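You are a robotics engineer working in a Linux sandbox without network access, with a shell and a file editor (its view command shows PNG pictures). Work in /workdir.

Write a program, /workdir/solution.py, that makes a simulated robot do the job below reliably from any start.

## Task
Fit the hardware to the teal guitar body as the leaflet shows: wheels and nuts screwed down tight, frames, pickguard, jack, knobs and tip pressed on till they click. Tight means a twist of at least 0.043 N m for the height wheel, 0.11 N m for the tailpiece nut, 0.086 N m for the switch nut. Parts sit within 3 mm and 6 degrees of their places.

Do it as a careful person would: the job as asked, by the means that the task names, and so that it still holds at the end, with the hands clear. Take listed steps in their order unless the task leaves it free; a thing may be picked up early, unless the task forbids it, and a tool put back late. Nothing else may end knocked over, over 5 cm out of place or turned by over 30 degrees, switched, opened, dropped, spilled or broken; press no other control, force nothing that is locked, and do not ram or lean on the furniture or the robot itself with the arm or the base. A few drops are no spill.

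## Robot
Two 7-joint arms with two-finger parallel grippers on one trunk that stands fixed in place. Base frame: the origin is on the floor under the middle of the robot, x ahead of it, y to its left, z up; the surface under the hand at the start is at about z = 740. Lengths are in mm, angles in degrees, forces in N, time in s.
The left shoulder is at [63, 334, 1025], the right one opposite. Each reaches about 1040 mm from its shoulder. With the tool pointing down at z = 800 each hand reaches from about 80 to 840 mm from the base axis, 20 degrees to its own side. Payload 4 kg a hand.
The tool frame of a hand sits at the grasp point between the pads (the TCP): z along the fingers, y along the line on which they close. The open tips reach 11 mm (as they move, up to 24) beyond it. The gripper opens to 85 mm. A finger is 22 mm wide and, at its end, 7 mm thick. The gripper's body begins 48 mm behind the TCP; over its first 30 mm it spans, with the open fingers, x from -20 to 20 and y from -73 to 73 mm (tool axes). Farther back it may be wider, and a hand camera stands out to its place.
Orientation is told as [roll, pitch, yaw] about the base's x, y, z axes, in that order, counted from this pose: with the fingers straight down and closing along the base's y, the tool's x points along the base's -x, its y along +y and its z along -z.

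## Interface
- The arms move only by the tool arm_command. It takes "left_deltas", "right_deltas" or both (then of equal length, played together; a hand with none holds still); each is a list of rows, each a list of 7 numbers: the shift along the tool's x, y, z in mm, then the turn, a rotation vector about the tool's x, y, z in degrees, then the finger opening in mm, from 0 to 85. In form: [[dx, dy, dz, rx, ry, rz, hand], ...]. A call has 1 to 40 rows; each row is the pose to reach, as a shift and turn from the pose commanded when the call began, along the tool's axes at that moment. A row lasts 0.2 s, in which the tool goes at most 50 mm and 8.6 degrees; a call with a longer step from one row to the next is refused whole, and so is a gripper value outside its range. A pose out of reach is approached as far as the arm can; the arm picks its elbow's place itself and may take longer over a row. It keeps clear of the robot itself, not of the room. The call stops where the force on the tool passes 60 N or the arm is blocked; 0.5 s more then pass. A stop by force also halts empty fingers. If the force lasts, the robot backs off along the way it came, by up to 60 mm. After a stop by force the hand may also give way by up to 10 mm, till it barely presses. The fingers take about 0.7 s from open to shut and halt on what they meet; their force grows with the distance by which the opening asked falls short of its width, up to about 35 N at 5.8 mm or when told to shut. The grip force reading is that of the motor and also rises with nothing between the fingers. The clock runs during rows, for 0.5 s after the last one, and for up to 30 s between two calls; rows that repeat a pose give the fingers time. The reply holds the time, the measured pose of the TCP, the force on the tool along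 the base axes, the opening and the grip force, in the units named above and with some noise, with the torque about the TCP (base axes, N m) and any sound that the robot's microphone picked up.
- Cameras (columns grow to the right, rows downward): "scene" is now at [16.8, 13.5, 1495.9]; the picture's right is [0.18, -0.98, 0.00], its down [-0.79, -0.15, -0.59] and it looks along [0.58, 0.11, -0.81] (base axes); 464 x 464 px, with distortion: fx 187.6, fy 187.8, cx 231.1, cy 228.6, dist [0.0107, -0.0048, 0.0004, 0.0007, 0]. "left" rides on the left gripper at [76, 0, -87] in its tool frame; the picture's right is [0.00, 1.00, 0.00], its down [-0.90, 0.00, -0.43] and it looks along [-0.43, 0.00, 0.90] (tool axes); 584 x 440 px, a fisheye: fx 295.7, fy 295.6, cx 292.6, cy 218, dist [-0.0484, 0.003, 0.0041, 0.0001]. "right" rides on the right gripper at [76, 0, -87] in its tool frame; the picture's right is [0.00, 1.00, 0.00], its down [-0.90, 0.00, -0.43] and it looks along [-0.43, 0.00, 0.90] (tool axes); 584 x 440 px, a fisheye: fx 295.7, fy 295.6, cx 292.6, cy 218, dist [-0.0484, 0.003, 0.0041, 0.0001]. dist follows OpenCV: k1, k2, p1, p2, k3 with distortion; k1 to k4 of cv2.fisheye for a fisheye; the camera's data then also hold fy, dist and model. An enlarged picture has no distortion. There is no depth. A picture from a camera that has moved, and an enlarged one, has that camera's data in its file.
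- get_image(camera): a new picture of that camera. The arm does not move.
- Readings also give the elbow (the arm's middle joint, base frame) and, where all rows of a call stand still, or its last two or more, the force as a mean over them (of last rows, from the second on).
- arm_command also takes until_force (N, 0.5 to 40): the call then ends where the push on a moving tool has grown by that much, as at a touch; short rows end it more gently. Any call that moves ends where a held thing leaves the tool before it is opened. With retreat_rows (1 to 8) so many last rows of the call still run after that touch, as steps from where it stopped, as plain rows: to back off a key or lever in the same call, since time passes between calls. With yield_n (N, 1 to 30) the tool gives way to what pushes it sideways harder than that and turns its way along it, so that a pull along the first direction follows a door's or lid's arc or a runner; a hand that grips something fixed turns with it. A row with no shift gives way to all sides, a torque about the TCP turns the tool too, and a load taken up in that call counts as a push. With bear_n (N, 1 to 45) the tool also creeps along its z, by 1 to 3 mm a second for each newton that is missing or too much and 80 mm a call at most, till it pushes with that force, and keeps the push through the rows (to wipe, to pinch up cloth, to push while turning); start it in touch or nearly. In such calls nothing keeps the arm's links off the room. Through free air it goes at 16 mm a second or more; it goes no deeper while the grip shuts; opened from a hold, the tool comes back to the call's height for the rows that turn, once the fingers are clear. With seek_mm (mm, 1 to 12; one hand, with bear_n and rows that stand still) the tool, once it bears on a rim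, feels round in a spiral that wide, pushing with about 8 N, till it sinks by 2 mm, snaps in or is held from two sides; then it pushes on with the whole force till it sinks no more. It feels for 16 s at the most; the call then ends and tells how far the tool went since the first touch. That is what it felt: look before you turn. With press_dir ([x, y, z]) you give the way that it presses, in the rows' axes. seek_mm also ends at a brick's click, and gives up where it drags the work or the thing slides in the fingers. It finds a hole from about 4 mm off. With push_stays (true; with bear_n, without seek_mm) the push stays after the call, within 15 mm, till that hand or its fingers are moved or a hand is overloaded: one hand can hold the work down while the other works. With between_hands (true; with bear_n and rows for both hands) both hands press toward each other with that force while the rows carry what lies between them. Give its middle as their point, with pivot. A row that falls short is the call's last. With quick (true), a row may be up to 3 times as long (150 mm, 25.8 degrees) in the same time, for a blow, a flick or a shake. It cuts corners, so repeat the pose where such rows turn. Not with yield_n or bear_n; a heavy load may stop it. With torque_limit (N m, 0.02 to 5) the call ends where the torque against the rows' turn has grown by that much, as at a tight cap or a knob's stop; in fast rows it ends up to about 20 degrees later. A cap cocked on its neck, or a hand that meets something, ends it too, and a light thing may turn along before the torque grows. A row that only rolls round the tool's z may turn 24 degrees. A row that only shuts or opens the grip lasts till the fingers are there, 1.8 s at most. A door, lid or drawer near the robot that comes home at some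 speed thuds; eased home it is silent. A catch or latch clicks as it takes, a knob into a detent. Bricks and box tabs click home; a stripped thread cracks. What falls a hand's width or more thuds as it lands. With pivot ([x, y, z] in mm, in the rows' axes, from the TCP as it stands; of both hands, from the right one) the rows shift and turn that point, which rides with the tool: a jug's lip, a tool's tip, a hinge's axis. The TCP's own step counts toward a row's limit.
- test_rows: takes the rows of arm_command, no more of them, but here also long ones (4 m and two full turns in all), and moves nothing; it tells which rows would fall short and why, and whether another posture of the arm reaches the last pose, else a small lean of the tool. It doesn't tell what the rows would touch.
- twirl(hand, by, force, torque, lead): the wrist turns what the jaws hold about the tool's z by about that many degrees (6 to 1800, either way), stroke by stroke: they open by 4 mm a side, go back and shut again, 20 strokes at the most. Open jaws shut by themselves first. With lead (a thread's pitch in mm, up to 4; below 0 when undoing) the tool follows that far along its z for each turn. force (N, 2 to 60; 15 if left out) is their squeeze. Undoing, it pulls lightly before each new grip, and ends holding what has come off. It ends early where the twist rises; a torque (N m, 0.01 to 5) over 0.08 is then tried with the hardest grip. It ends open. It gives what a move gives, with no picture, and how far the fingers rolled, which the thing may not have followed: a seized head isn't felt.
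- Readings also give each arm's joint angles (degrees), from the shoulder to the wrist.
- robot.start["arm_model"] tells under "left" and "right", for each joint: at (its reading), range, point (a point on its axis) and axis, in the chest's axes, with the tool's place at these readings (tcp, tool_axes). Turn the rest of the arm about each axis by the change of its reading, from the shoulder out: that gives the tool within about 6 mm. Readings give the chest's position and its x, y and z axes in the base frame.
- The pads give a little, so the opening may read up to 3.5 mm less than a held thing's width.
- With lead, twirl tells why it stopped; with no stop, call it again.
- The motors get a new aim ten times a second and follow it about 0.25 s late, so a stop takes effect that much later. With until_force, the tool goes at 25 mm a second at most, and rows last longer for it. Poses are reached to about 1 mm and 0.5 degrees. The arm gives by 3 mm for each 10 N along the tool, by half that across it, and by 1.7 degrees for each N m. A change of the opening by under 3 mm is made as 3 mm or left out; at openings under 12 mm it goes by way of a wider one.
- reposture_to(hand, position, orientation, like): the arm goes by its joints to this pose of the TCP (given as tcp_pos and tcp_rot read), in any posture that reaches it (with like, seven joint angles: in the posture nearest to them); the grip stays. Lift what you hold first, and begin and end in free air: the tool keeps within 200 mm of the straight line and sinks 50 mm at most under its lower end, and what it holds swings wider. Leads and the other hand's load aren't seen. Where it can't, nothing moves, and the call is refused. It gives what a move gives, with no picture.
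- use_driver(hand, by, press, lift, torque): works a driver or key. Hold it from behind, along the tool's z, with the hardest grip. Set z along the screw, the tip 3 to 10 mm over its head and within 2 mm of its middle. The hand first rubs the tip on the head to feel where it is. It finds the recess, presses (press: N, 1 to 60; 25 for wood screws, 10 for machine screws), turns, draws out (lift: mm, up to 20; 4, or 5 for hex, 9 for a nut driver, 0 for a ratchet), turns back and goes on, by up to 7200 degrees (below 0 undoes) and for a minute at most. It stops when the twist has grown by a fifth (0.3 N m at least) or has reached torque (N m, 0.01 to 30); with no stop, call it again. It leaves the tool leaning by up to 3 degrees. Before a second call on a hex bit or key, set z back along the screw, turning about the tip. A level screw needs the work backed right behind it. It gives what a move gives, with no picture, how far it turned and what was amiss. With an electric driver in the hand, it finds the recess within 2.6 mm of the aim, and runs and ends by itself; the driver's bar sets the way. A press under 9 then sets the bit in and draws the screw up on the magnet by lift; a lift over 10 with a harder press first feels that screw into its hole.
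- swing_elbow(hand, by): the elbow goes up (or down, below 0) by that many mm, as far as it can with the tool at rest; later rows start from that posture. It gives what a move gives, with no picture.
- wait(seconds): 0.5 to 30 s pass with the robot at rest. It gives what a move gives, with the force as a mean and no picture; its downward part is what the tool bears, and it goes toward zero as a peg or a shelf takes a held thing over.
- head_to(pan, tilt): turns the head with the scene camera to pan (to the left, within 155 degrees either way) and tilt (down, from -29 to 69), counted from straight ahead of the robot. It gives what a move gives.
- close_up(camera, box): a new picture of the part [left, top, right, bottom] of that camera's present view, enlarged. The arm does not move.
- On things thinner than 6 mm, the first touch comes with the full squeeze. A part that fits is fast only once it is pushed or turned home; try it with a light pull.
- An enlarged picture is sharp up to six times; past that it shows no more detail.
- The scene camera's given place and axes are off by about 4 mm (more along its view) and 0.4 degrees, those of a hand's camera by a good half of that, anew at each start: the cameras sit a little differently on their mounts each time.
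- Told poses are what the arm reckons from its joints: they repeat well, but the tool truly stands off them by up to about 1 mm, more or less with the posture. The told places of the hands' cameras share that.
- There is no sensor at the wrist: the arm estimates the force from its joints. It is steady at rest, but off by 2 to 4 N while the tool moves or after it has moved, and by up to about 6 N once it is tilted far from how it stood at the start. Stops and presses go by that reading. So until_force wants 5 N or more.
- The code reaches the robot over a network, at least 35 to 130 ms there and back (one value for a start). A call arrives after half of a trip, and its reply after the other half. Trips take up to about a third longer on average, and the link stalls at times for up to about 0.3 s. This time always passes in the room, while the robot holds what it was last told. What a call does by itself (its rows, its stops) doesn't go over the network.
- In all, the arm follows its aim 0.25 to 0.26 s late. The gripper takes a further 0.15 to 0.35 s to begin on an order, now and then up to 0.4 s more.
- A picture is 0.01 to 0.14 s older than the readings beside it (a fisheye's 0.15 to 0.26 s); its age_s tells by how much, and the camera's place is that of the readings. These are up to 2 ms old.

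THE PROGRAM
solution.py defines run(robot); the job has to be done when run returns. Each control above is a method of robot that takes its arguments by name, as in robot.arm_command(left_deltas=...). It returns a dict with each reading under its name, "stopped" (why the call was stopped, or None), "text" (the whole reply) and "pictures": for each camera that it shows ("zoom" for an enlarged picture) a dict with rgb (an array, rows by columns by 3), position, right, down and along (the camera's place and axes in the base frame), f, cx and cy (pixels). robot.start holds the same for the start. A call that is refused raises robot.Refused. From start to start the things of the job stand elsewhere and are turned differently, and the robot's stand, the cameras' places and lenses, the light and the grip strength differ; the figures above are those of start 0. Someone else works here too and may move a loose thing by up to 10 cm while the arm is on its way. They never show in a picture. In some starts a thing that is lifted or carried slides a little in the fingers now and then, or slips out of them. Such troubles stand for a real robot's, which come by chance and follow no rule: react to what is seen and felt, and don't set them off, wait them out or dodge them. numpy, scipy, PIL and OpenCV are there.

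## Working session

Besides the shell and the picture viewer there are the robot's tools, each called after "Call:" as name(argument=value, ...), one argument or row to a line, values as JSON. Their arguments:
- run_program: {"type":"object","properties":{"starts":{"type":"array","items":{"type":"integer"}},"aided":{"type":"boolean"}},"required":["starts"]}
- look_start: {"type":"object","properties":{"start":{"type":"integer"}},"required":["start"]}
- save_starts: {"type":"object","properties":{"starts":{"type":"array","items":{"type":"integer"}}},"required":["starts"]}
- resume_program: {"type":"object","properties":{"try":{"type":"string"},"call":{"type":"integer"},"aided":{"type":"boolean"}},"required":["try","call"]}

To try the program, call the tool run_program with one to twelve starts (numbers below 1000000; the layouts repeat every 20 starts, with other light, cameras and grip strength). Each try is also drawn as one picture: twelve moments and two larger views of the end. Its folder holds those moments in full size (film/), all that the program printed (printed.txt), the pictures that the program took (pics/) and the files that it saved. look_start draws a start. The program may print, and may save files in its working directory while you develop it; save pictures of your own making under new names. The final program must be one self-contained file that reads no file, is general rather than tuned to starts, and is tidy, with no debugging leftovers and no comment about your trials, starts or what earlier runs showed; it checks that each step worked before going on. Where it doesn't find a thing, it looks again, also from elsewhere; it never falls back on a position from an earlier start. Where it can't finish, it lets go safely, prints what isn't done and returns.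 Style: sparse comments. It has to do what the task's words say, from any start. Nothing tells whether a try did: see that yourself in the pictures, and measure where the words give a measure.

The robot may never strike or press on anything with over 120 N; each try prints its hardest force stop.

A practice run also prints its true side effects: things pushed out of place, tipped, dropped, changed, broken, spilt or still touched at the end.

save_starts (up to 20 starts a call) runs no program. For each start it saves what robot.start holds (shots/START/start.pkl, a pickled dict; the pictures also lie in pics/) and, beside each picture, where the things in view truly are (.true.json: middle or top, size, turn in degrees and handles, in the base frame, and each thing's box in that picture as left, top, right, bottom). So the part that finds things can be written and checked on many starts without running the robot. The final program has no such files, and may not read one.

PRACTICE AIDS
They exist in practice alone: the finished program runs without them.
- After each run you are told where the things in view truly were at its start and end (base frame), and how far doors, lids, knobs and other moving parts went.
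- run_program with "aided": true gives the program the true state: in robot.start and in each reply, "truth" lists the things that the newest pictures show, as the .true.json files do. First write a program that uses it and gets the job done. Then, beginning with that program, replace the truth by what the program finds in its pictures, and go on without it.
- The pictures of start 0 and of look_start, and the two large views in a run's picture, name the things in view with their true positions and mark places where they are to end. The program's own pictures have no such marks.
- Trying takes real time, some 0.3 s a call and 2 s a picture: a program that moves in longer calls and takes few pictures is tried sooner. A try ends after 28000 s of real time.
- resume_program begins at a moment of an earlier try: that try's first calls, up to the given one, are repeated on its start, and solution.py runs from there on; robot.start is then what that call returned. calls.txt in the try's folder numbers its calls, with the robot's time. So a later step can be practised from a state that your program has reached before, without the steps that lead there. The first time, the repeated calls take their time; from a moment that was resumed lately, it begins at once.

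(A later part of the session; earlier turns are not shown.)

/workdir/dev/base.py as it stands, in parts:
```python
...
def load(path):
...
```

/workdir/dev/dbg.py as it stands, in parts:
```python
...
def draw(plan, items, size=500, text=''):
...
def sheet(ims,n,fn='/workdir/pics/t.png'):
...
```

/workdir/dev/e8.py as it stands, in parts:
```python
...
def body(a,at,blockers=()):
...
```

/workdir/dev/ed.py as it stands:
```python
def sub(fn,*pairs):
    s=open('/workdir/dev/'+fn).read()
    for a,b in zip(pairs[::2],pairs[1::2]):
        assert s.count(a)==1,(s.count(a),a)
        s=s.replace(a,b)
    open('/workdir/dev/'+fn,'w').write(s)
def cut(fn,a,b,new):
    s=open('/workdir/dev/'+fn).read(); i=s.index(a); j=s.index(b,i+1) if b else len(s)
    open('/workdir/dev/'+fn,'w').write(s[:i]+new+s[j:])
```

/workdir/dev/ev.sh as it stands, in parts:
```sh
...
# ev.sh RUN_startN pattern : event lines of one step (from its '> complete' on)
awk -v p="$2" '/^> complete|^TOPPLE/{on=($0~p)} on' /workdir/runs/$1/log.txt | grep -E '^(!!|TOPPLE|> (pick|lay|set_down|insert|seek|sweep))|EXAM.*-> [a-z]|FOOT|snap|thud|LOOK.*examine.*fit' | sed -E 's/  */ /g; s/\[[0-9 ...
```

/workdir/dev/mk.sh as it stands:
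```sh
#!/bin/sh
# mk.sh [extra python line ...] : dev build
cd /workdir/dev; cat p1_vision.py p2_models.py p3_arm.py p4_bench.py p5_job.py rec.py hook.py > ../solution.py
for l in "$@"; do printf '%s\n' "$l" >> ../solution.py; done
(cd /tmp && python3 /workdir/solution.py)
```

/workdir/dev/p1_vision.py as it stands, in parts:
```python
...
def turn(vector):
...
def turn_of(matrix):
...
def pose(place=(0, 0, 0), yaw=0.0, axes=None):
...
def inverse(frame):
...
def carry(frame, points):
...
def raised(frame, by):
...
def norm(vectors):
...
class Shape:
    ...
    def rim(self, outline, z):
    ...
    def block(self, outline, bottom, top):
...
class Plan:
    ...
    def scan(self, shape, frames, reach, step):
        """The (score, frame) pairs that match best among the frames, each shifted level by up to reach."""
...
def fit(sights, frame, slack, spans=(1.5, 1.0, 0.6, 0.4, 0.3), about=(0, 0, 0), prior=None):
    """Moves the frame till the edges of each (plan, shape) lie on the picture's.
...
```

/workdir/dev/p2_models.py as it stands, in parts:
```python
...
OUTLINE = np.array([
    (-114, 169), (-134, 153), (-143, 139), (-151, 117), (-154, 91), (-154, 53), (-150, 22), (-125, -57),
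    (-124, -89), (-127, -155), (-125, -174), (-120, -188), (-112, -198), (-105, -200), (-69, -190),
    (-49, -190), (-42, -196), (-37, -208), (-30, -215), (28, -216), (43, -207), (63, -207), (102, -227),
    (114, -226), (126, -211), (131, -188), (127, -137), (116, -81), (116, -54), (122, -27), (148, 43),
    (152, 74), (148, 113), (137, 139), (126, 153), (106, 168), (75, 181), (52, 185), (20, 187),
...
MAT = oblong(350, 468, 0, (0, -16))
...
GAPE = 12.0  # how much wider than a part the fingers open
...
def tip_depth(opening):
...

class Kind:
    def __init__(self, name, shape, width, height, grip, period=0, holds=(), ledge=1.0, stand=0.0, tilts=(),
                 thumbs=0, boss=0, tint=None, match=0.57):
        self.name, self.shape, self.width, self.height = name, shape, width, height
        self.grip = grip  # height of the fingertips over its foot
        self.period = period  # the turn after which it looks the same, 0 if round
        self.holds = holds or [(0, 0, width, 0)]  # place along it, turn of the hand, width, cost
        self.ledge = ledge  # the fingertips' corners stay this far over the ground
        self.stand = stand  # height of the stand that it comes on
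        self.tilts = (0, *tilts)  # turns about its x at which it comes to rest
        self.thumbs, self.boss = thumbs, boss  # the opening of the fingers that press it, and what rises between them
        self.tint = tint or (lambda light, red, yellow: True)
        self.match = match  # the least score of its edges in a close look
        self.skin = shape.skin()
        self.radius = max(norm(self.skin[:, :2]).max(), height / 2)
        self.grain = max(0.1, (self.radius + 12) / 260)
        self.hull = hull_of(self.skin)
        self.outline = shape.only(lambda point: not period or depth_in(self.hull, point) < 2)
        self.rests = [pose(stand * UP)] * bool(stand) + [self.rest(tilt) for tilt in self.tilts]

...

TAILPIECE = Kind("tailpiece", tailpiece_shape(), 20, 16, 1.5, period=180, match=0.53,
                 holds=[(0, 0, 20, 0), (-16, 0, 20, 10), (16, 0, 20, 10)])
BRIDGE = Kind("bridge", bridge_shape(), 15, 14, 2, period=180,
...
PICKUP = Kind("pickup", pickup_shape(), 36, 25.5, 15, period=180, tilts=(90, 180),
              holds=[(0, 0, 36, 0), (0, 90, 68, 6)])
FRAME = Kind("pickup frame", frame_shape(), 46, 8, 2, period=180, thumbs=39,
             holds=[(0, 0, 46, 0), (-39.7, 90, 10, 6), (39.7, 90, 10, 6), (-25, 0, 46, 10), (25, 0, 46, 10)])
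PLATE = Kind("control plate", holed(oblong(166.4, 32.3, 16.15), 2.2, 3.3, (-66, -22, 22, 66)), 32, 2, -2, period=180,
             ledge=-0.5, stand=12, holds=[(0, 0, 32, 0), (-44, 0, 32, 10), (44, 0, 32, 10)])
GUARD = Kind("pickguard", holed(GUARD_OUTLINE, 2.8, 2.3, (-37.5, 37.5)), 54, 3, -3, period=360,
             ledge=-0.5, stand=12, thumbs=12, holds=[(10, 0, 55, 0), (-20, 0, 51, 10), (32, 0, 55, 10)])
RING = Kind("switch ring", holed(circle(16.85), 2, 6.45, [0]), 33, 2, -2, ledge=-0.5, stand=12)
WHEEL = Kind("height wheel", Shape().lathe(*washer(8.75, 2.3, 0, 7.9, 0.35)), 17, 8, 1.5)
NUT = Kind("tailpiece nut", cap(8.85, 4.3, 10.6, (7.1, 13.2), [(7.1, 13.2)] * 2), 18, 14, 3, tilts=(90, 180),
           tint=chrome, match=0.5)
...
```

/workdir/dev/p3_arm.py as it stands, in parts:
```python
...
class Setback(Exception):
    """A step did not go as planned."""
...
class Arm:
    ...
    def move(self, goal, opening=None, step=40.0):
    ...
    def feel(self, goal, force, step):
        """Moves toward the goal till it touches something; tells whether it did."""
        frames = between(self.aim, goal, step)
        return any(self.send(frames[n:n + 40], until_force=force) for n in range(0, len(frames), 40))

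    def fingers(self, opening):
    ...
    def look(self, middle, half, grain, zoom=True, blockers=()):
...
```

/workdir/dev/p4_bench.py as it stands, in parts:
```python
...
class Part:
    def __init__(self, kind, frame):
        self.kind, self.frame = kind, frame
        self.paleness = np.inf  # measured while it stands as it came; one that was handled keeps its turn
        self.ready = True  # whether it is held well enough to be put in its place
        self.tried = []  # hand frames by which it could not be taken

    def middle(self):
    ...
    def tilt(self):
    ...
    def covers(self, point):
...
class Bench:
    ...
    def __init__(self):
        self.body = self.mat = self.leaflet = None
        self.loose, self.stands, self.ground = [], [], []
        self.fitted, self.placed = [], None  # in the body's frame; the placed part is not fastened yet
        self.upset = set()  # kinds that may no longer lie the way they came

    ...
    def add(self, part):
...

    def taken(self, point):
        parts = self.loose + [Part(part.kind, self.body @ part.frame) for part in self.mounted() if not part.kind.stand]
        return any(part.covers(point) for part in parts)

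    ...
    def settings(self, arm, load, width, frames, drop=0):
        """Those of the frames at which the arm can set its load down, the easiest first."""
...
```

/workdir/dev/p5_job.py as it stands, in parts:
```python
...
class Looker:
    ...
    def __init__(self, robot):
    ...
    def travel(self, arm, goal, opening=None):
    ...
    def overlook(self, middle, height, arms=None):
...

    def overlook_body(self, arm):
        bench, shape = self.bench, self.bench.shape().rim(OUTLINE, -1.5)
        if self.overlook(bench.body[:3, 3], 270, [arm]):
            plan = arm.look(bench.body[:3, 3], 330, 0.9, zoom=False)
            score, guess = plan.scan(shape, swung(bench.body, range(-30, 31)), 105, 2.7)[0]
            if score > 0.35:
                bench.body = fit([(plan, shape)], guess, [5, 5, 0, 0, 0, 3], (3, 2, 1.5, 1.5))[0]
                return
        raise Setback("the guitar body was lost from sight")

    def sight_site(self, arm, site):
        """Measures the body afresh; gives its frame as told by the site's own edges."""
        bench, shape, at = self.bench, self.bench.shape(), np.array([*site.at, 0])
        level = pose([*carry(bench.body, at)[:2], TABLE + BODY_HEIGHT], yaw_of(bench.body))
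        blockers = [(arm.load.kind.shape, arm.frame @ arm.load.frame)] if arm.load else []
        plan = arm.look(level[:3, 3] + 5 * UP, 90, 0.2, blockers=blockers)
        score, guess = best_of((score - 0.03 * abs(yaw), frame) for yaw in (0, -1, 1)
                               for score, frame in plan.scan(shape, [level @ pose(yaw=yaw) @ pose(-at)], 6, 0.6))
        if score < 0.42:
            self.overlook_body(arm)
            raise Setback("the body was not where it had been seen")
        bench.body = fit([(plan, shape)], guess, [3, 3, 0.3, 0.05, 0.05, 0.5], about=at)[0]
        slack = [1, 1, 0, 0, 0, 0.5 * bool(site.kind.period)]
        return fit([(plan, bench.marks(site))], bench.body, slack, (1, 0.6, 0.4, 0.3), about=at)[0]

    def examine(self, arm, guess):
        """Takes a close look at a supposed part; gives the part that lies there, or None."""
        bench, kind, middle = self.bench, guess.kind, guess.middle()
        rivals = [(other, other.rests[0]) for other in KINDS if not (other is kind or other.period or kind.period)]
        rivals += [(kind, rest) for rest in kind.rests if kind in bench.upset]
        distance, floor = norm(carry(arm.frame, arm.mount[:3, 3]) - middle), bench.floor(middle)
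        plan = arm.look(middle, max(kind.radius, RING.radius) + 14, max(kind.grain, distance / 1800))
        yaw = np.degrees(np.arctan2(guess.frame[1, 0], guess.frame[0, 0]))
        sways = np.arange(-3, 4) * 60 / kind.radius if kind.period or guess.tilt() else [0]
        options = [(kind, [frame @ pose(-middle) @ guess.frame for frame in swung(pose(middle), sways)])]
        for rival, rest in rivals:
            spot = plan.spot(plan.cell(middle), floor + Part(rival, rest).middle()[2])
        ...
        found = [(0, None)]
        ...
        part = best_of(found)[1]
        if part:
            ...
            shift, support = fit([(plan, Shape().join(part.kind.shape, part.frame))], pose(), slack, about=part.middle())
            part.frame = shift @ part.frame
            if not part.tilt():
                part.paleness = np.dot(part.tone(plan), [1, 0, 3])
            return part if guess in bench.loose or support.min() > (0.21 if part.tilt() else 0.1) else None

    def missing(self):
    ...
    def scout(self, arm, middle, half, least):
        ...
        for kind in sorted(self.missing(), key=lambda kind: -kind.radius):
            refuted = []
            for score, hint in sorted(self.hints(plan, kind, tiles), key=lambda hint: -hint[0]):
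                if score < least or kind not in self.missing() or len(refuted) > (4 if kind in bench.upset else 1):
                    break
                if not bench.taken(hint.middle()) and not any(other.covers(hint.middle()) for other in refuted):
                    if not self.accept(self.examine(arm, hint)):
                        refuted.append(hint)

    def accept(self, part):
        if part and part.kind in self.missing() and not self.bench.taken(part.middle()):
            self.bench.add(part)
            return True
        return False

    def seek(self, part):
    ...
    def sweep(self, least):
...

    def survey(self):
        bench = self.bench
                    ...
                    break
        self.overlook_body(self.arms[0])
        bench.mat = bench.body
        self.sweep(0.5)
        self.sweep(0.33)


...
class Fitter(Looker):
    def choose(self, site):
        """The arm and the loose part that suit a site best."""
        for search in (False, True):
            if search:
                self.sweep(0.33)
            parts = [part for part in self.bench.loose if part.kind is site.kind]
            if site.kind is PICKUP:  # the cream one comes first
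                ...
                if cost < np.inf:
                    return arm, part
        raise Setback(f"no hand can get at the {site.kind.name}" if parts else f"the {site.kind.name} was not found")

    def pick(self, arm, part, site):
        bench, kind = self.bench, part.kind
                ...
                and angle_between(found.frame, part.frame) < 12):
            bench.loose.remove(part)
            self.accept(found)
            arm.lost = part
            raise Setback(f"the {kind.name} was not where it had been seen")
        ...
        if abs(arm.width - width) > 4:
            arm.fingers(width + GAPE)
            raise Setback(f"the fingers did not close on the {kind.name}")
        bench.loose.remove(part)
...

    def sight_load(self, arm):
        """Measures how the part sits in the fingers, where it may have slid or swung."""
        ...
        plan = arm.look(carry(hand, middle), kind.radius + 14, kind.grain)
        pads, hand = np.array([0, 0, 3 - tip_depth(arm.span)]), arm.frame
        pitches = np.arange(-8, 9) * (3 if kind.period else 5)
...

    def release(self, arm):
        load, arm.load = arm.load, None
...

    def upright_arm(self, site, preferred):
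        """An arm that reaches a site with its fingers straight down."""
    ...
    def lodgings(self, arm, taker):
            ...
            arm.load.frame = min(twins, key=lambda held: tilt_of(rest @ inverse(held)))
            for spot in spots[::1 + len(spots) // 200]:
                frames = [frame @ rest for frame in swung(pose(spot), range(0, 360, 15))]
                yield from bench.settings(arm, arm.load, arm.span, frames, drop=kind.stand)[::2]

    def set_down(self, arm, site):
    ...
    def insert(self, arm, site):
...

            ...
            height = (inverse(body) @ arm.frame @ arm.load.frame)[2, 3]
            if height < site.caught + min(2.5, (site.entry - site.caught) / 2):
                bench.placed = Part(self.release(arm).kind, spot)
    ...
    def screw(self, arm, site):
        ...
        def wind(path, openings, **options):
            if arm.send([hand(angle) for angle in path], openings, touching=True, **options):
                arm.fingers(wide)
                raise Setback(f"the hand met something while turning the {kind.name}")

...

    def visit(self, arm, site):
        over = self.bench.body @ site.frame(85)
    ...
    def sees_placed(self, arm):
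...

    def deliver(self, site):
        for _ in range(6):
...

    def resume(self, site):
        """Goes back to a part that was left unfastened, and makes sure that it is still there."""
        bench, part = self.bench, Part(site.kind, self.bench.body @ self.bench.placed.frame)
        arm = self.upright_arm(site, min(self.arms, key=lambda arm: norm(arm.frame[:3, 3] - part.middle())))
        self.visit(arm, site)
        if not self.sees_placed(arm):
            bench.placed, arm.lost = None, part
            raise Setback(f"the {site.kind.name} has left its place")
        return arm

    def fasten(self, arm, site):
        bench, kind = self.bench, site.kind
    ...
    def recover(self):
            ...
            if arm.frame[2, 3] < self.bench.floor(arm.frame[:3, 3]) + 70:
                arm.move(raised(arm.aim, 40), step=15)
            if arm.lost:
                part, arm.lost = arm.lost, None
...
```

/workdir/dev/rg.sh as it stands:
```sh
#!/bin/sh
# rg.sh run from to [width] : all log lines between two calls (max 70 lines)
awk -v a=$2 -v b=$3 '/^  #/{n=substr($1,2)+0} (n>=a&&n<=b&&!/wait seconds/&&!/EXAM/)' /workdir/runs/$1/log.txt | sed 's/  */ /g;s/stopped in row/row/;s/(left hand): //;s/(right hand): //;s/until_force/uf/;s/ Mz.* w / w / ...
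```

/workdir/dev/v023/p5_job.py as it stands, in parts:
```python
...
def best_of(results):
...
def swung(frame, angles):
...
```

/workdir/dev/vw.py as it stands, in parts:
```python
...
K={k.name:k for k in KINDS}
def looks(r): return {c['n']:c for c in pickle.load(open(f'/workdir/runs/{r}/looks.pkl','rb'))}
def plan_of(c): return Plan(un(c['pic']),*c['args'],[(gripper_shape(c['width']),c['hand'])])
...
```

```bash
cd /workdir/dev && python3 vw.py 450 030_start113:374,-386,395 030_start114:358 ; ./rg.sh 030_start113 362 384 | cut -c1-120; grep LOOK ../runs/030_start113/log.txt | awk '$2>385 && $2<400' | cut -c1-80
```

```text
 #362 814.7 r 9r w67 > 695.4 -254.9 843.8 | 0.0 -0.1 -92.0 F 0.6 1.2 -0.1 w 67.2 0.1 
 LOOK 364 examine picrd:0.77 fit 0.66 tone [-0.91 1.01 0.22]
 #365 817.0 r 3r w67 > 695.4 -255.7 794.4 | 0.1 -0.1 -92.5 F -0.9 -0.2 -1.4 w 67.2 0.0 
 #366 819.0 r 7r w67 uf=9 > 696.1 -255.1 769.1 | 0.1 -0.1 -92.5 F 1.4 0.1 -0.9 w 66.7 0.0 
 #367 820.9 r 2r w0 > 696.0 -255.5 769.2 | 0.1 0.3 -92.9 F 1.0 -0.2 -1.3 w 55.9 36.9 
 #368 822.0 r 3r w0 > 695.8 -255.6 781.0 | 0.1 0.3 -92.9 F 0.2 1.2 -2.6 w 55.9 36.8 
> insert right pickguard@(-78.0, -104.5) [942s]
 #369 826.3 r 18r w0 > 420.1 -60.8 843.2 | -0.1 0.2 -90.6 F 1.8 0.8 -2.1 w 55.7 34.4 
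 LOOK 371 sight_site other:0.63 other:0.56 fit 0.49 [549.33 81.32 786.87] [0. 0.01 -0.64]
 LOCAL [-0.33 -0.14 -0. ] [-0. -0. -0.14]
 #372 829.3 r 4r w0 > 470.2 -11.6 841.8 | 0.1 0.4 -90.6 F 0.9 0.0 -0.6 w 55.7 34.1 
 LOOK 374 sight_load other:0.53 other:0.44 fit 0.34 [466.97 -13.34 830.89] [-2.3 -2.42 -90.98]
 HELD [12.88 -3.21 -27.59] [-5.8 0.17 179.7 ]
 #375 831.9 r 2r w0 > 473.9 -11.5 830.1 | 0.0 3.7 -90.7 F 0.8 0.5 -0.9 w 55.7 34.4 
 #376 834.3 r 9r w0 uf=7 > 473.3 -11.6 818.7 | 0.1 3.5 -90.6 F -0.7 0.0 1.5 w 55.7 34.4 
 FELT pickguard right 0.44 -0.13 3.5 -4.0
 #377 835.6 r 2r w62 > 473.5 -11.5 817.7 | 0.0 4.0 -90.6 F 0.1 0.5 0.7 w 62.1 0.1 
 FOOT [-77.84 -104.93 2.41] [0.33 -0.15 89.69]
> press right pickguard@(-78.0, -104.5) [956s]
 #378 836.6 r 2r w62 > 473.8 -12.1 830.0 | 0.1 4.0 -90.6 F -0.3 1.5 -3.1 w 62.1 0.2 
 #379 838.0 r 2r w12 > 469.6 -21.7 826.5 | -0.2 0.1 -90.6 F -1.2 1.9 -0.6 w 12.4 1.2 
 #380 841.8 r 27r w12 uf=30 > 468.6 -22.0 823.5 | 0.1 0.4 -90.5 F -3.2 2.6 2.9 w 12.4 1.5  row 16 TOUCH
 #381 843.3 r 2r w12 > 469.7 -21.6 825.0 | -0.5 -0.5 -90.3 F -5.9 -0.2 1.6 w 13.1 3.1 
 #382 848.1 r 27r w12 uf=40 > 468.5 -21.8 823.7 | 0.1 -0.1 -90.3 F -6.6 -0.7 5.2 w 12.0 2.6  row 21 TOUCH
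 #383 849.5 r 2r w12 > 470.4 -21.6 825.5 | -0.5 -0.2 -90.4 F -5.4 -2.6 2.7 w 13.6 7.4 
!! press Setback('the pickguard did not click')
 #384 850.5 r 4r w12 > 474.4 -21.3 858.4 | -0.2 0.0 -90.7 F 0.0 1.1 -2.3 w 11.5 0.0  row 3 the held thing left the tool
> resume pickguard@(-78.0, -104.5) [982s]
> visit right pickguard@(-78.0, -104.5) [982s]
  LOOK 387 sight_site other:0.51 other:0.49 fit 0.25 [549.64  81.87 786.95] [ 0.
  LOOK 388 sees_placed picrd:0.10
  LOOK 392 examine picrd:0.72 picrd:0.71 fit 0.41 tone [-0.23  0.82  0.14]
  LOOK 395 examine picrd:0.67 picrd:0.66 fit 0.36 tone [-0.56  1.09  0.26]Traceback (most recent call last):
  File "/workdir/dev/vw.py", line 13, in <module>
    c=L[abs(int(n))]; it=[(K[k].shape if k in K else shape_of(c),f) for k,f in c['fits'][-1:]]
      ~^^^^^^^^^^^^^
KeyError: 386
```

View /workdir/pics/t.png

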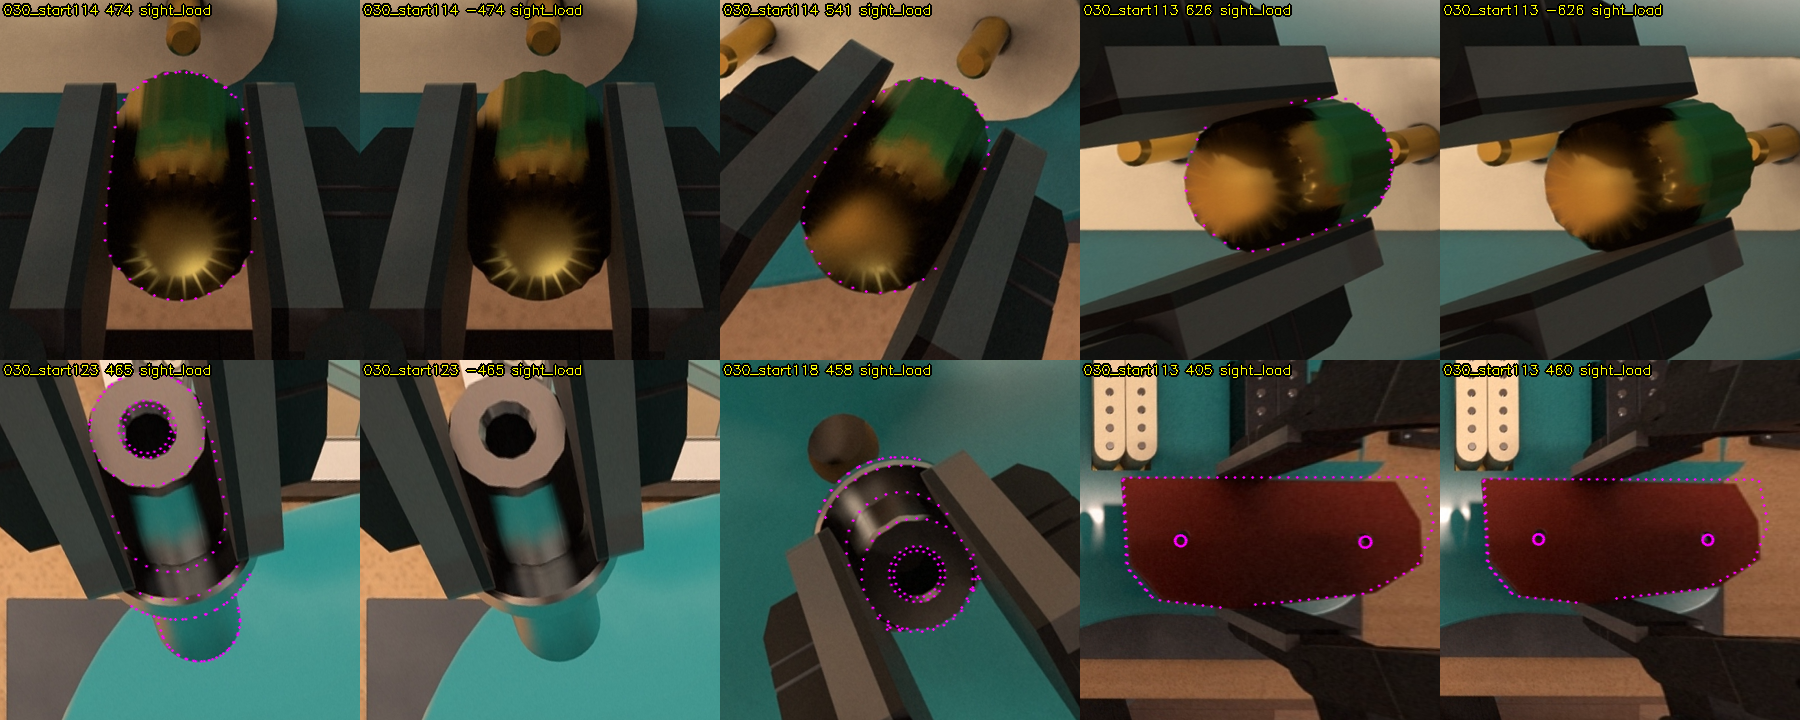

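```bash
cd /workdir/dev && sed -i 's/c=L\[abs(int(n))\]/c=L[min(L,key=lambda k:abs(k-abs(int(n))))]/' vw.py && python3 vw.py 440 030_start113:364,374,395 030_start114:358
```

```text
(no output)
```

View /workdir/pics/t.png

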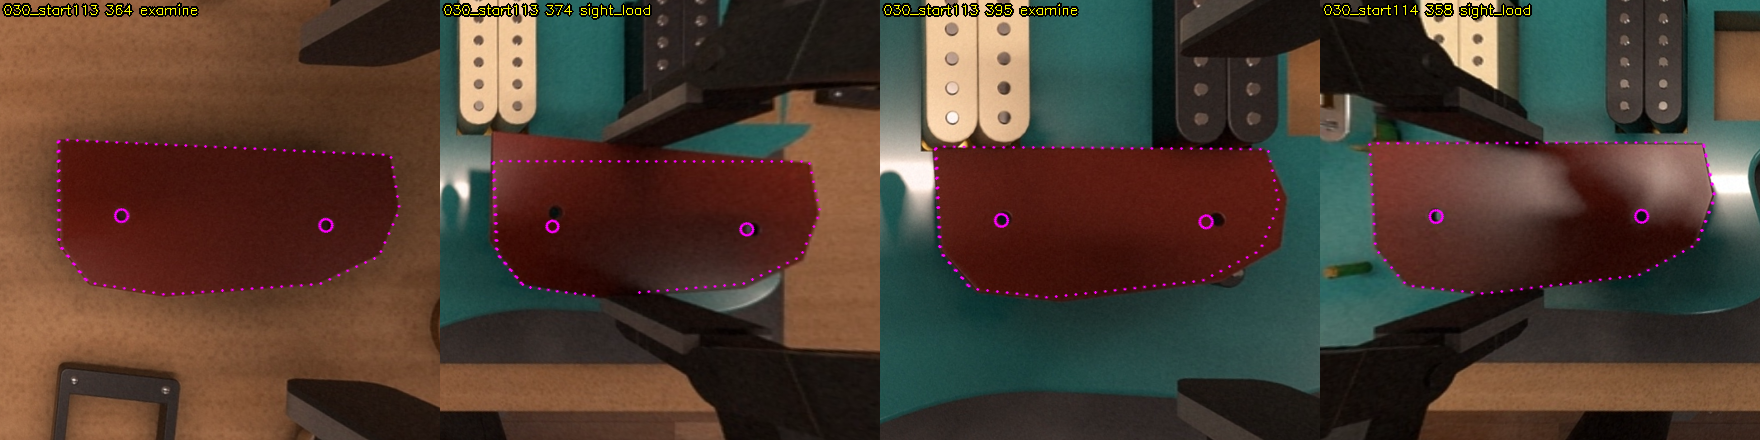

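```bash
cd /workdir/dev && for s in 115 121 113 119 4 8; do echo == $s; awk '/^> insert.*jack/{on=1} /^> (complete|resume)/{on=0} on' ../runs/030_start$s/log.txt | grep -E "HELD|until_force=(30|40)|w18|w23" | grep -v "^  #.* 2r w23.*835" | sed 's/  */ /g;s/stopped in row/row/;s/(.* hand): //;s/until_force/uf/;s/ Mz.* w / w /;s/q7.*ez [0-9]*//' | cut -c1-125 | head -$([ $s -gt 114 -a $s != 119 ] && echo 8 || echo 5) | grep -E "HELD|uf=|w18"; done; python3 vw.py 400 030_start115:456,-472 030_start121:484,-496
```

```text
== 115
 HELD [ 4.4 0.1 -43.05] [ 2.48 -0.62 -165.1 ]
 #465 983.3 l 2r w18 > 623.2 111.8 823.6 | -0.3 -0.1 179.4 F 0.3 -0.3 0.8 w 17.9 0.7 
 #466 987.7 l 27r w18 uf=30 > 622.8 116.8 822.6 | -0.8 1.3 179.7 F -2.2 -0.5 4.7 w 17.6 5.7  row 19 TOUCH
 #467 989.2 l 2r w18 > 623.0 111.6 826.9 | 0.1 -0.2 179.3 F -1.6 0.9 9.6 w 11.3 9.4 
 #468 994.4 l 27r w18 uf=40 > 624.3 108.7 825.5 | 1.9 1.6 178.9 F 0.4 1.4 6.7 w 15.2 0.1  row 23 TOUCH
 #469 995.8 l 2r w18 > 623.3 110.5 825.2 | 0.2 0.0 179.2 F -0.4 -1.3 7.1 w 17.9 0.6 
== 121
 HELD [ 4.07 0.06 -42.62] [-1.78 -3.09 59.87]
 #489 1007.2 l 2r w18 > 624.3 260.2 824.0 | -0.3 -0.2 -149.9 F 0.4 -0.3 -0.8 w 17.6 0.0 
 #490 1011.0 l 27r w18 uf=30 > 623.5 260.2 823.5 | 0.3 0.2 -149.9 F 0.3 -0.6 1.9 w 18.0 1.0  row 16 TOUCH
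 #491 1012.0 l 2r w18 > 623.8 260.0 823.5 | -0.4 -0.3 -149.9 F 1.0 -1.1 1.4 w 18.0 1.2 
 #492 1017.9 l 27r w18 uf=40 > 623.3 256.9 811.1 | 0.4 0.8 -150.4 F 9.0 -7.7 37.9 w 22.3 16.9 
 #493 1019.5 l 5r w18 > 624.4 260.3 822.3 | -0.3 -0.2 -150.1 F 0.7 -0.5 -1.1 w 22.3 16.3 
== 113
 HELD [ 4.09 0.16 -39.47] [ 19.62 -5.1 -148.99]
 #588 1146.3 l 2r w18 > 624.3 210.1 824.5 | -0.1 0.0 -180.0 F 0.4 1.2 1.9 w 17.7 0.1 
== 119
 HELD [ 2.75 -0.01 -39.35] [ 11.57 -3.4 -149.49]
 #450 949.8 l 3r w18 > 623.9 310.6 824.4 | 0.2 0.0 -165.5 F 0.8 -1.0 0.9 w 17.6 0.1 
 #451 955.1 l 27r w18 uf=30 > 621.6 311.0 813.0 | 0.2 0.4 -165.5 F 1.7 -1.2 1.4 w 17.6 0.4  heard: snap row 24 TOUCH
== 4
 HELD [ 2.36 0.07 -39.03] [ 9.35 -5.31 -119.33]
 #466 991.9 l 3r w18 > 574.5 260.5 823.9 | -0.2 0.0 164.9 F -0.7 0.8 0.7 w 17.7 0.1 
 #467 996.9 l 27r w18 uf=30 > 572.8 260.5 813.1 | -0.1 0.9 164.8 F 0.0 -0.1 3.3 w 17.7 0.1  heard: snap row 22 TOUCH
== 8
 HELD [ 2.62 -0.01 -38.65] [ 4.88 -8.03 -59.88]
 #513 1088.2 l 2r w18 > 622.4 158.9 823.8 | -0.1 -0.3 179.9 F -0.8 -1.5 0.0 w 17.5 0.1 
```

View /workdir/pics/t.png

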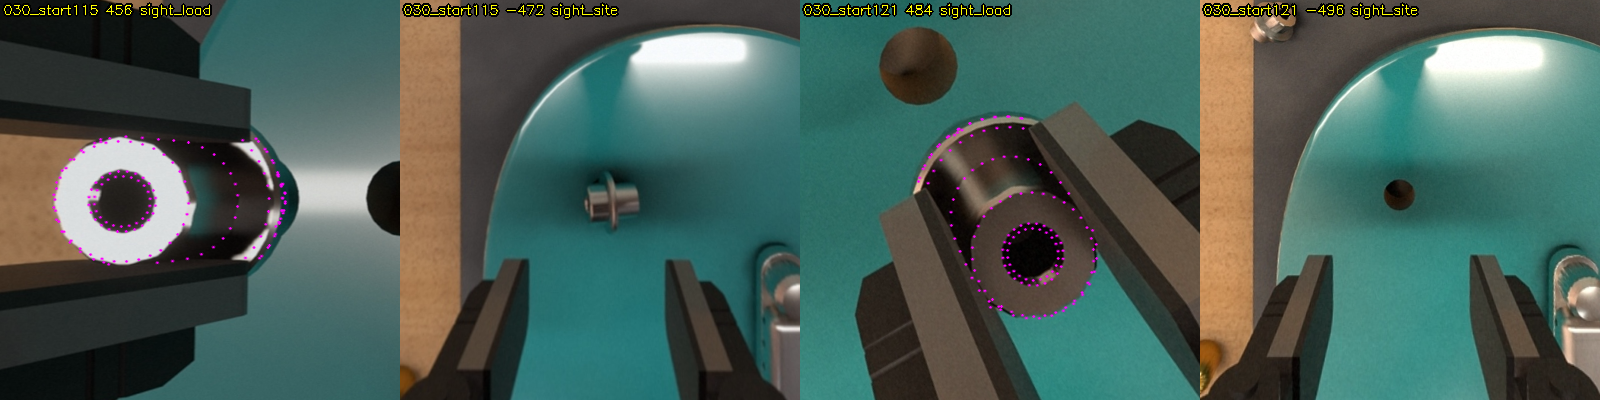

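```bash
cd /workdir/dev && ./rg.sh 030_start123 283 319 150 | grep -v "scout\|get_image\|seek" | grep -E "!!|> pick|fit|TOUCH|row|w0 " | cut -c1-150; tail -4 ../runs/030_start123/log.txt | cut -c1-150; grep "set_down" ../runs/030_start123/log.txt | head -4| cut -c1-150
```

```text
!! pick Setback('the tailpiece nut was not where it had been seen')
 LOOK 292 examine taiut:0.62 taiut:0.62 fit 0.18 tone [-0.04 -1. 0.02]
> pick left tailpiece nut[516.1 217.4 787. ] tailpiece nut@(41.0, 50.0) [637s]
!! pick Setback('the tailpiece nut was not where it had been seen')
 LOOK 300 examine taiut:0.68 taiut:0.57 fit 0.28 tone [-0.57 0.17 0.14]
> pick left tailpiece nut[516.7 214.2 795.9]/90/92 tailpiece nut@(41.0, 50.0) [646s]
 LOOK 303 examine taiut:0.38 taiut:0.37 fit 0.24 tone [-0.04 -0.98 0.02]
 #306 603.4 l 2r w0 > 541.2 212.9 814.7 | 0.1 -32.9 -172.1 F -0.6 1.0 2.8 w 0.0 34.9 
!! pick Setback('the fingers did not close on the tailpiece nut')
> pick left tailpiece nut[519.3 209.7 795.9]/90/98 tailpiece nut@(41.0, 50.0) [653s]
 LOOK 311 examine taiut:0.38 taiut:0.38 fit 0.23 tone [-0.04 -1.01 0.02]
 #314 613.9 l 2r w0 > 540.6 210.9 814.2 | 0.3 -33.2 -178.1 F -1.4 0.2 0.1 w 0.0 34.8 
!! pick Setback('the fingers did not close on the tailpiece nut')
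> pick left tailpiece nut[519. 210.7 795.9]/90/92 tailpiece nut@(41.0, 50.0) [661s]
 LOOK 319 examine taiut:0.52 swiip:0.49 fit 0.17 tone [0.43 0. 0.03]
!! pick Setback('the tailpiece nut was not where it had been seen')
> pick left tailpiece nut[523.4 205.1 787. ] tailpiece nut@(41.0, 50.0) [667s]
    raise Setback(f"there is no room to set the {site.kind.name} down")
<run_path>.Setback: there is no room to set the jack down

> lay right [453.01 181.29 787.  ] [ -0.  -0. -90.] [5609s]
> set_down right jack@(75.0, 128.0) [1010s]
!! set_down Setback('there is no room to set the jack down')
> set_down right jack@(75.0, 128.0) [1771s]
!! set_down Setback('there is no room to set the jack down')
```

```bash
cd /workdir/dev && grep -B1 -E "EXAM.*-> tailpiece nut" ../runs/030_start123/log.txt | grep -v "^--" | paste - - | sed -E 's/  */ /g; s/EXAM.*->//' | cut -c1-140 | head -6; grep -E "^> (sweep|scout)" ../runs/030_start123/log.txt | head -16 | cut -c1-70 | tr '\n' ';'; cat > t.py <<'E'
exec(open('vw.py').read().split("if __name__")[0])
L=looks('030_start123'); ims=[]
for n,c in L.items():
    if c['tag']=='examine' and c['fits'] and c['fits'][-1][0]=='tailpiece nut' and n<305: ims.append(draw(plan_of(c),[(NUT.shape,c['fits'][-1][1])],300,str(n)))
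sheet(ims,len(ims))
E
python3 t.py
```

```text
 LOOK 80 examine swiip:0.65 taiut:0.50 fit 0.18 tone [0.61 0. 0.01]	  tailpiece nut[375.9 359.8 740. ]
 LOOK 81 examine taiut:0.59 swiip:0.48 fit 0.69 tone [-0.24 0.17 0.14]	  tailpiece nut[511.8 341. 740. ]
 LOOK 239 examine taiut:0.63 heiel:0.40 fit 0.81 tone [-0.04 0.17 0.16]	  tailpiece nut[511.6 341.3 740. ]
 LOOK 292 examine taiut:0.62 taiut:0.62 fit 0.18 tone [-0.04 -1. 0.02]	  tailpiece nut[516.1 217.4 787. ]
 LOOK 300 examine taiut:0.68 taiut:0.57 fit 0.28 tone [-0.57 0.17 0.14]	  tailpiece nut[516.7 214.2 795.9]/90/92
 LOOK 303 examine taiut:0.38 taiut:0.37 fit 0.24 tone [-0.04 -0.98 0.02]	  tailpiece nut[519.3 209.7 795.9]/90/98
> sweep 0.5 [41s];> scout right [ 362.89 -317.03  740.  ] 150 200 0.5 [43s];> scout right [ 662.89 -317.71  740.  ] 150 200 0.5 [84s];> scout right [663.8   82.29 740.  ] 150 200 0.5 [115s];> scout right [363.8   82.97 740.  ] 150 200 0.5 [128s];> scout left [364.71 482.97 740.  ] 150 200 0.5 [147s];> scout left [664.71 482.29 740.  ] 150 200 0.5 [165s];> sweep 0.33 [171s];> scout right [ 402.96 -287.12  740.  ] 150 200 0.33 [175s];> scout right [ 702.96 -287.8   740.  ] 150 200 0.33 [181s];> scout right [703.87 112.2  740.  ] 150 200 0.33 [187s];> scout right [403.87 112.88 740.  ] 150 200 0.33 [192s];> scout left [404.78 512.88 740.  ] 150 200 0.33 [201s];> scout left [375.93 359.8  740.  ] 150 150 0.33 [628s];> scout left [516.1  217.43 740.  ] 150 150 0.33 [643s];
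```

View /workdir/pics/t.png

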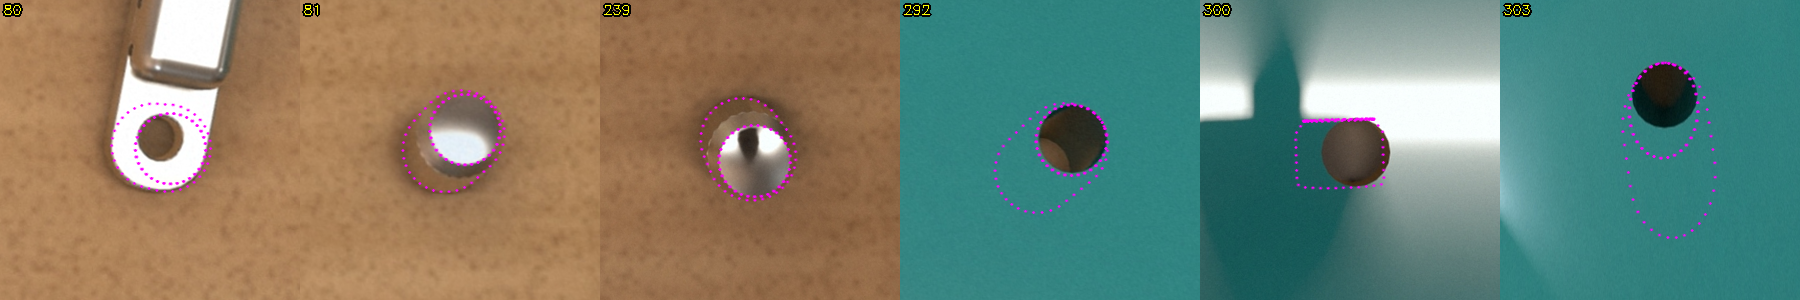

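```bash
cd /workdir/dev && cat > t2.py <<'E'
from ed import *
cut('p5_job.py','''        pads, hand = np.array([0, 0, 3 - tip_depth''','''    def release(''','''        pads, hand = pose([0, 0, 3 - tip_depth(arm.span)]), arm.frame

        def moved(*spans):
            return [raised(hand, z) @ pads @ pose(axes=turn(angles)) @ inverse(pads)
                    for z, *angles in itertools.product(*spans)]

        slides, tilts = np.arange(-10.5, 5, 1.5), range(-9, 10, 3)
        guesses = [(0, [hand], 1.5, [2, 1, 0.2, 0.3, 0.5, 1])]
        if kind.period:
            guesses += [(0.06, moved(slides, [0], range(-24, 25, 3), [0]), 6, [3] * 6),
                        (0.06, moved([0], tilts, tilts, range(-8, 9)), 6, [3] * 6)]
        else:  # the tilt of a small round part hardly shows, so it takes strong evidence
            guesses += [(0.1, moved(slides, [0], [0], [0]), 1.5, [1, 1, 3, 0.3, 0.5, 1]),
                        (0.2, moved(slides, [0], range(-40, 41, 5), [0]), 6, [3, 1, 3, 0.3, 5, 1])]
        _, frame, slack = best_of((score - handicap, frame, slack) for handicap, frames, reach, slack in guesses
                                  for score, frame in plan.scan(shape, frames, reach, 0.5))
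        frame = fit([(plan, shape)], frame, slack, about=middle)[0]
        arm.load.frame = inverse(hand) @ frame @ arm.load.frame

''')
sub('p2_models.py',
'''    def __init__(self, name, shape, width, height, grip, period=0, holds=(), ledge''','''    def __init__(self, name, shape, width, height, grip, period=0, holds=(), ledge''',
'''holds=[(0, 0, 20, 0), (-16, 0, 20, 10), (16, 0, 20, 10)])''','''holds=crosswise(20, 16, 40))''',
'''period=180,
              holds=[(0, 0, 15, 0), (-20, 0, 15, 10), (20, 0, 15, 10)])''','''period=180, holds=crosswise(15, 20, 35))''',
'''holds=[(0, 0, 36, 0), (0, 90, 68, 6)])''','''holds=[*crosswise(36, 10, 20), (0, 90, 68, 6)])''',
'''holds=[(0, 0, 46, 0), (-39.7, 90, 10, 6), (39.7, 90, 10, 6), (-25, 0, 46, 10), (25, 0, 46, 10)])''','''holds=[*crosswise(46, 25, 38), (-39.7, 90, 10, 6), (39.7, 90, 10, 6)])''',
'''holds=[(0, 0, 32, 0), (-44, 0, 32, 10), (44, 0, 32, 10)])''','''holds=crosswise(32, 44, 66))''',
'''holds=[(10, 0, 55, 0), (-20, 0, 51, 10), (32, 0, 55, 10)])''','''
             holds=[(17, 0, 55, 0), (-20, 0, 51, 10), (32, 0, 55, 10), (-38, 0, 49, 20), (48, 0, 53, 20)])''',
'''stand=12, thumbs=12, \n''','''stand=12, thumbs=12,\n''',
'''class Kind:
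''','''def crosswise(width, near, far):
    """Holds across a long part: at its middle and, at a cost, toward either end."""
    return [(along, 0, width, cost) for along, cost in ((0, 0), (near, 10), (-near, 10), (far, 20), (-far, 20))]


class Kind:
''',
'''match=0.53,
                 holds=''','''match=0.53, holds=''')
sub('p4_bench.py',
'''        self.ready = True ''','''        self.support = 1.0  # how well its edges were seen
        self.ready = True ''',
'''        self.upset = set() ''','''        self.doubtful, self.refuted = [], []  # faint finds, and finds that were not borne out
        self.upset = set() ''',
'''    def taken(self, point):''','''    def refute(self, part):
        self.loose.remove(part)
        self.refuted.append(part)

    def trust(self, part):
        return part.support - 0.15 * sum(other.kind is part.kind and other.covers(part.middle()) for other in self.refuted)

    def taken(self, point):''')
sub('p5_job.py',
'''            part.frame = shift @ part.frame
''','''            part.frame, part.support = shift @ part.frame, support.min()
''',
'''            return part if guess in bench.loose or support.min() > (0.21 if part.tilt() else 0.1) else None
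''','''        return part
''',
'''            refuted = []
''','''            vain = []
''','len(refuted) >','len(vain) >','for other in refuted):','for other in vain):','refuted.append(hint)','vain.append(hint)',
'''    def accept(self, part):
        if part and part.kind in self.missing() and not self.bench.taken(part.middle()):
            self.bench.add(part)
            return True
        return False
''','''    def accept(self, part, least=0.33):
        bench = self.bench
        if part and part.kind in self.missing() and not bench.taken(part.middle()):
            (bench.add if bench.trust(part) > least else bench.doubtful.append)(part)
        return part in bench.loose
''',
'''    def survey(self):''','''    def search(self):
        """Looks everywhere for the missing parts and, failing that, makes do with the faint finds."""
        self.sweep(0.33)
        doubtful, self.bench.doubtful = self.bench.doubtful, []
        for part in sorted(doubtful, key=self.bench.trust, reverse=True):
            self.accept(part, -np.inf)

    def survey(self):''',
'''        self.sweep(0.5)
        self.sweep(0.33)
''','''        self.sweep(0.5)
        self.search()
''',
'''        for search in (False, True):
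            if search:
                self.sweep(0.33)
''','''        for again in (False, True):
            if again:
                self.search()
''',
'''                    return arm, part
        raise''','''                    return arm, part
        for part in parts:
            self.bench.refute(part)
        raise''',
'''            bench.loose.remove(part)
            self.accept(found)
''','''            bench.refute(part)
            self.accept(found)
''',
'''            arm.fingers(width + GAPE)
            raise Setback(f"the fingers did not close''','''            bench.refute(part)
            arm.lost = part
            raise Setback(f"the fingers did not close''',
'''                arm.fingers(wide)
                raise Setback(f"the hand met''','''                raise Setback(f"the hand met''',
'''    def overlook_body(self, arm):
        bench, shape = self.bench, self.bench.shape().rim(OUTLINE, -1.5)
        if self.overlook(bench.body[:3, 3], 270, [arm]):
''','''    def overlook_body(self, arms=None):
        bench, shape = self.bench, self.bench.shape().rim(OUTLINE, -1.5)
        arm = self.overlook(bench.body[:3, 3], 270, arms)
        if arm:
''','self.overlook_body(arm)\n','self.overlook_body([arm])\n','self.overlook_body(self.arms[0])','self.overlook_body()',
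'''                arm.move(raised(arm.aim, 40), step=15)
''','''                if not arm.load:
                    arm.fingers(arm.width + 7)
                arm.move(raised(arm.aim, 40), step=15)
''',
'''            for spot in spots[::1 + len(spots) // 200]:
                frames = [frame @ rest for frame in swung(pose(spot), range(0, 360, 15))]
                yield from bench.settings(arm, arm.load, arm.span, frames, drop=kind.stand)[::2]
''','''            for spot in spots[:20] + spots[20::1 + len(spots) // 60]:
                frames = [frame @ rest for frame in swung(pose(spot), range(0, 360, 15))]
                frames = bench.settings(arm, arm.load, arm.span, frames, drop=kind.stand)
                yield from frames[::3] if kind.period or tilt else frames[:1]
''',
'''            if height < site.caught + min(''','''            if height < site.seat - 2.5:
                break
            if height < site.caught + min(''')
cut('p5_job.py','''    def visit(''','''    def deliver(''','''    def sees_placed(self, arm, site):
        bench, kind, frame = self.bench, site.kind, self.bench.placed.frame
        frames = [bench.body @ raised(frame, rise) for rise in (0, site.seat - frame[2, 3])]
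        plan = arm.look(Part(kind, frames[0]).middle(), kind.radius + 14, kind.grain,
                        blockers=[(bench.shape().block(MAT, -40, 0), bench.body)])
        return plan.scan(kind.shape, frames, 3, 0.5 + kind.radius / 150)[0][0] > 0.55

    def visit(self, arm, site):
        """Goes over a part that is not fastened yet, and makes sure that it is still there."""
        bench, kind = self.bench, site.kind
        self.travel(arm, min(swung(bench.body @ site.frame(85), (0, 180)), key=arm.effort), max(40, kind.width + 7))
        if not self.sees_placed(arm, site):
            arm.lost, bench.placed = Part(kind, bench.body @ bench.placed.frame), None
            raise Setback(f"the {kind.name} has left its place")
        self.sight_site(arm, site)

''')
cut('p5_job.py','''    def resume(''','''    def fasten(''','''    def resume(self, site):
        self.overlook_body()
        place = carry(self.bench.body, [*site.at, 0])
        arm = self.upright_arm(site, min(self.arms, key=lambda arm: norm(arm.frame[:3, 3] - place)))
        self.visit(arm, site)
        return arm

''')
sub('p5_job.py','if not self.sees_placed(arm):','if not self.sees_placed(arm, site):')
E
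python3 t2.py && ./mk.sh && cat > ih.py <<'E'
exec(open('vw.py').read().split("if __name__")[0]); exec(open('p5_job.py').read())
from multiprocessing import Pool
from types import SimpleNamespace as NS
def one(d):
    out=[]
    for n,c in looks(d).items():
        if c['tag']!='sight_load': continue
        kind,held=K[c['load'][0]],c['load'][1]; plan=plan_of(c)
        a=NS(load=Part(kind,held),frame=c['hand'],span=c['width'],look=lambda *x:plan); Fitter.sight_load(None,a)
        m=a.load.frame@inverse(held); v=a.load.middle()-Part(kind,held).middle()
        if norm(turn_of(m))>2.5 or abs(v[2])>1 or norm(v)>2.5: print(d[9:],n,kind.name,v,turn_of(m)); out.append(draw(plan,[(kind.shape,c['hand']@a.load.frame)],300,f'{d[9:]}:{n}'))
    return out
R=sum(Pool(2).map(one,[d.split('/')[-1] for r in sys.argv[1:] for d in sorted(glob.glob(f'/workdir/runs/{r}*'))]),[])
sheet(R[:12],6)
E
python3 -u ih.py 030
```

```text
113 374 pickguard [-3.67 -0.86  1.24] [-1.47  3.96 -4.08]
113 405 pickguard [0.29 0.31 1.81] [-7.78 -5.94 -0.69]
113 460 pickguard [-0.03  0.78  0.96] [-11.31   1.15  -0.45]
113 626 knob [-1.08  0.12 -4.54] [-0.   -0.01  0.  ]
123 376 pickup [ 0.57  0.21 -5.8 ] [ 0.21 -0.09  0.1 ]
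4 384 pickguard [-0.49  0.09  0.57] [-1.55  4.39 -0.94]
8 416 pickguard [-0.98  0.16  3.51] [-3.65  0.42 -0.47]
```

View /workdir/pics/t.png

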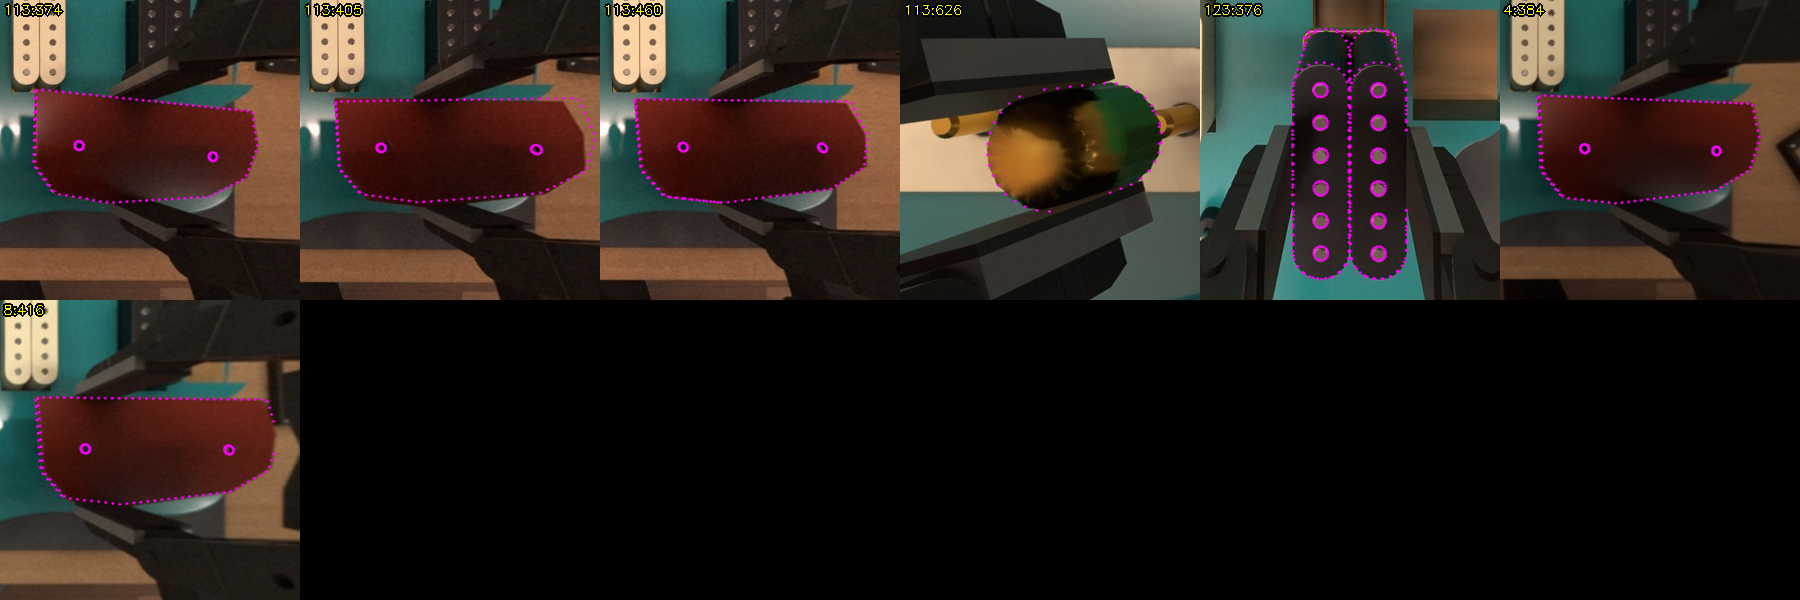

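```bash
cd /workdir/dev && python3 - <<'E'
from ed import *
sub('p5_job.py','''        slides, tilts = np.arange(-10.5, 5, 1.5), range(-9, 10, 3)
''','''        slides = np.arange(-10.5, 5, 1.5)
''','moved([0], tilts, tilts, range(-8, 9))','moved([0], range(-15, 16, 3), range(-6, 7, 3), range(-8, 9))')
E
./mk.sh "ONLY=[8,11]"
```

```text
(no output)
```

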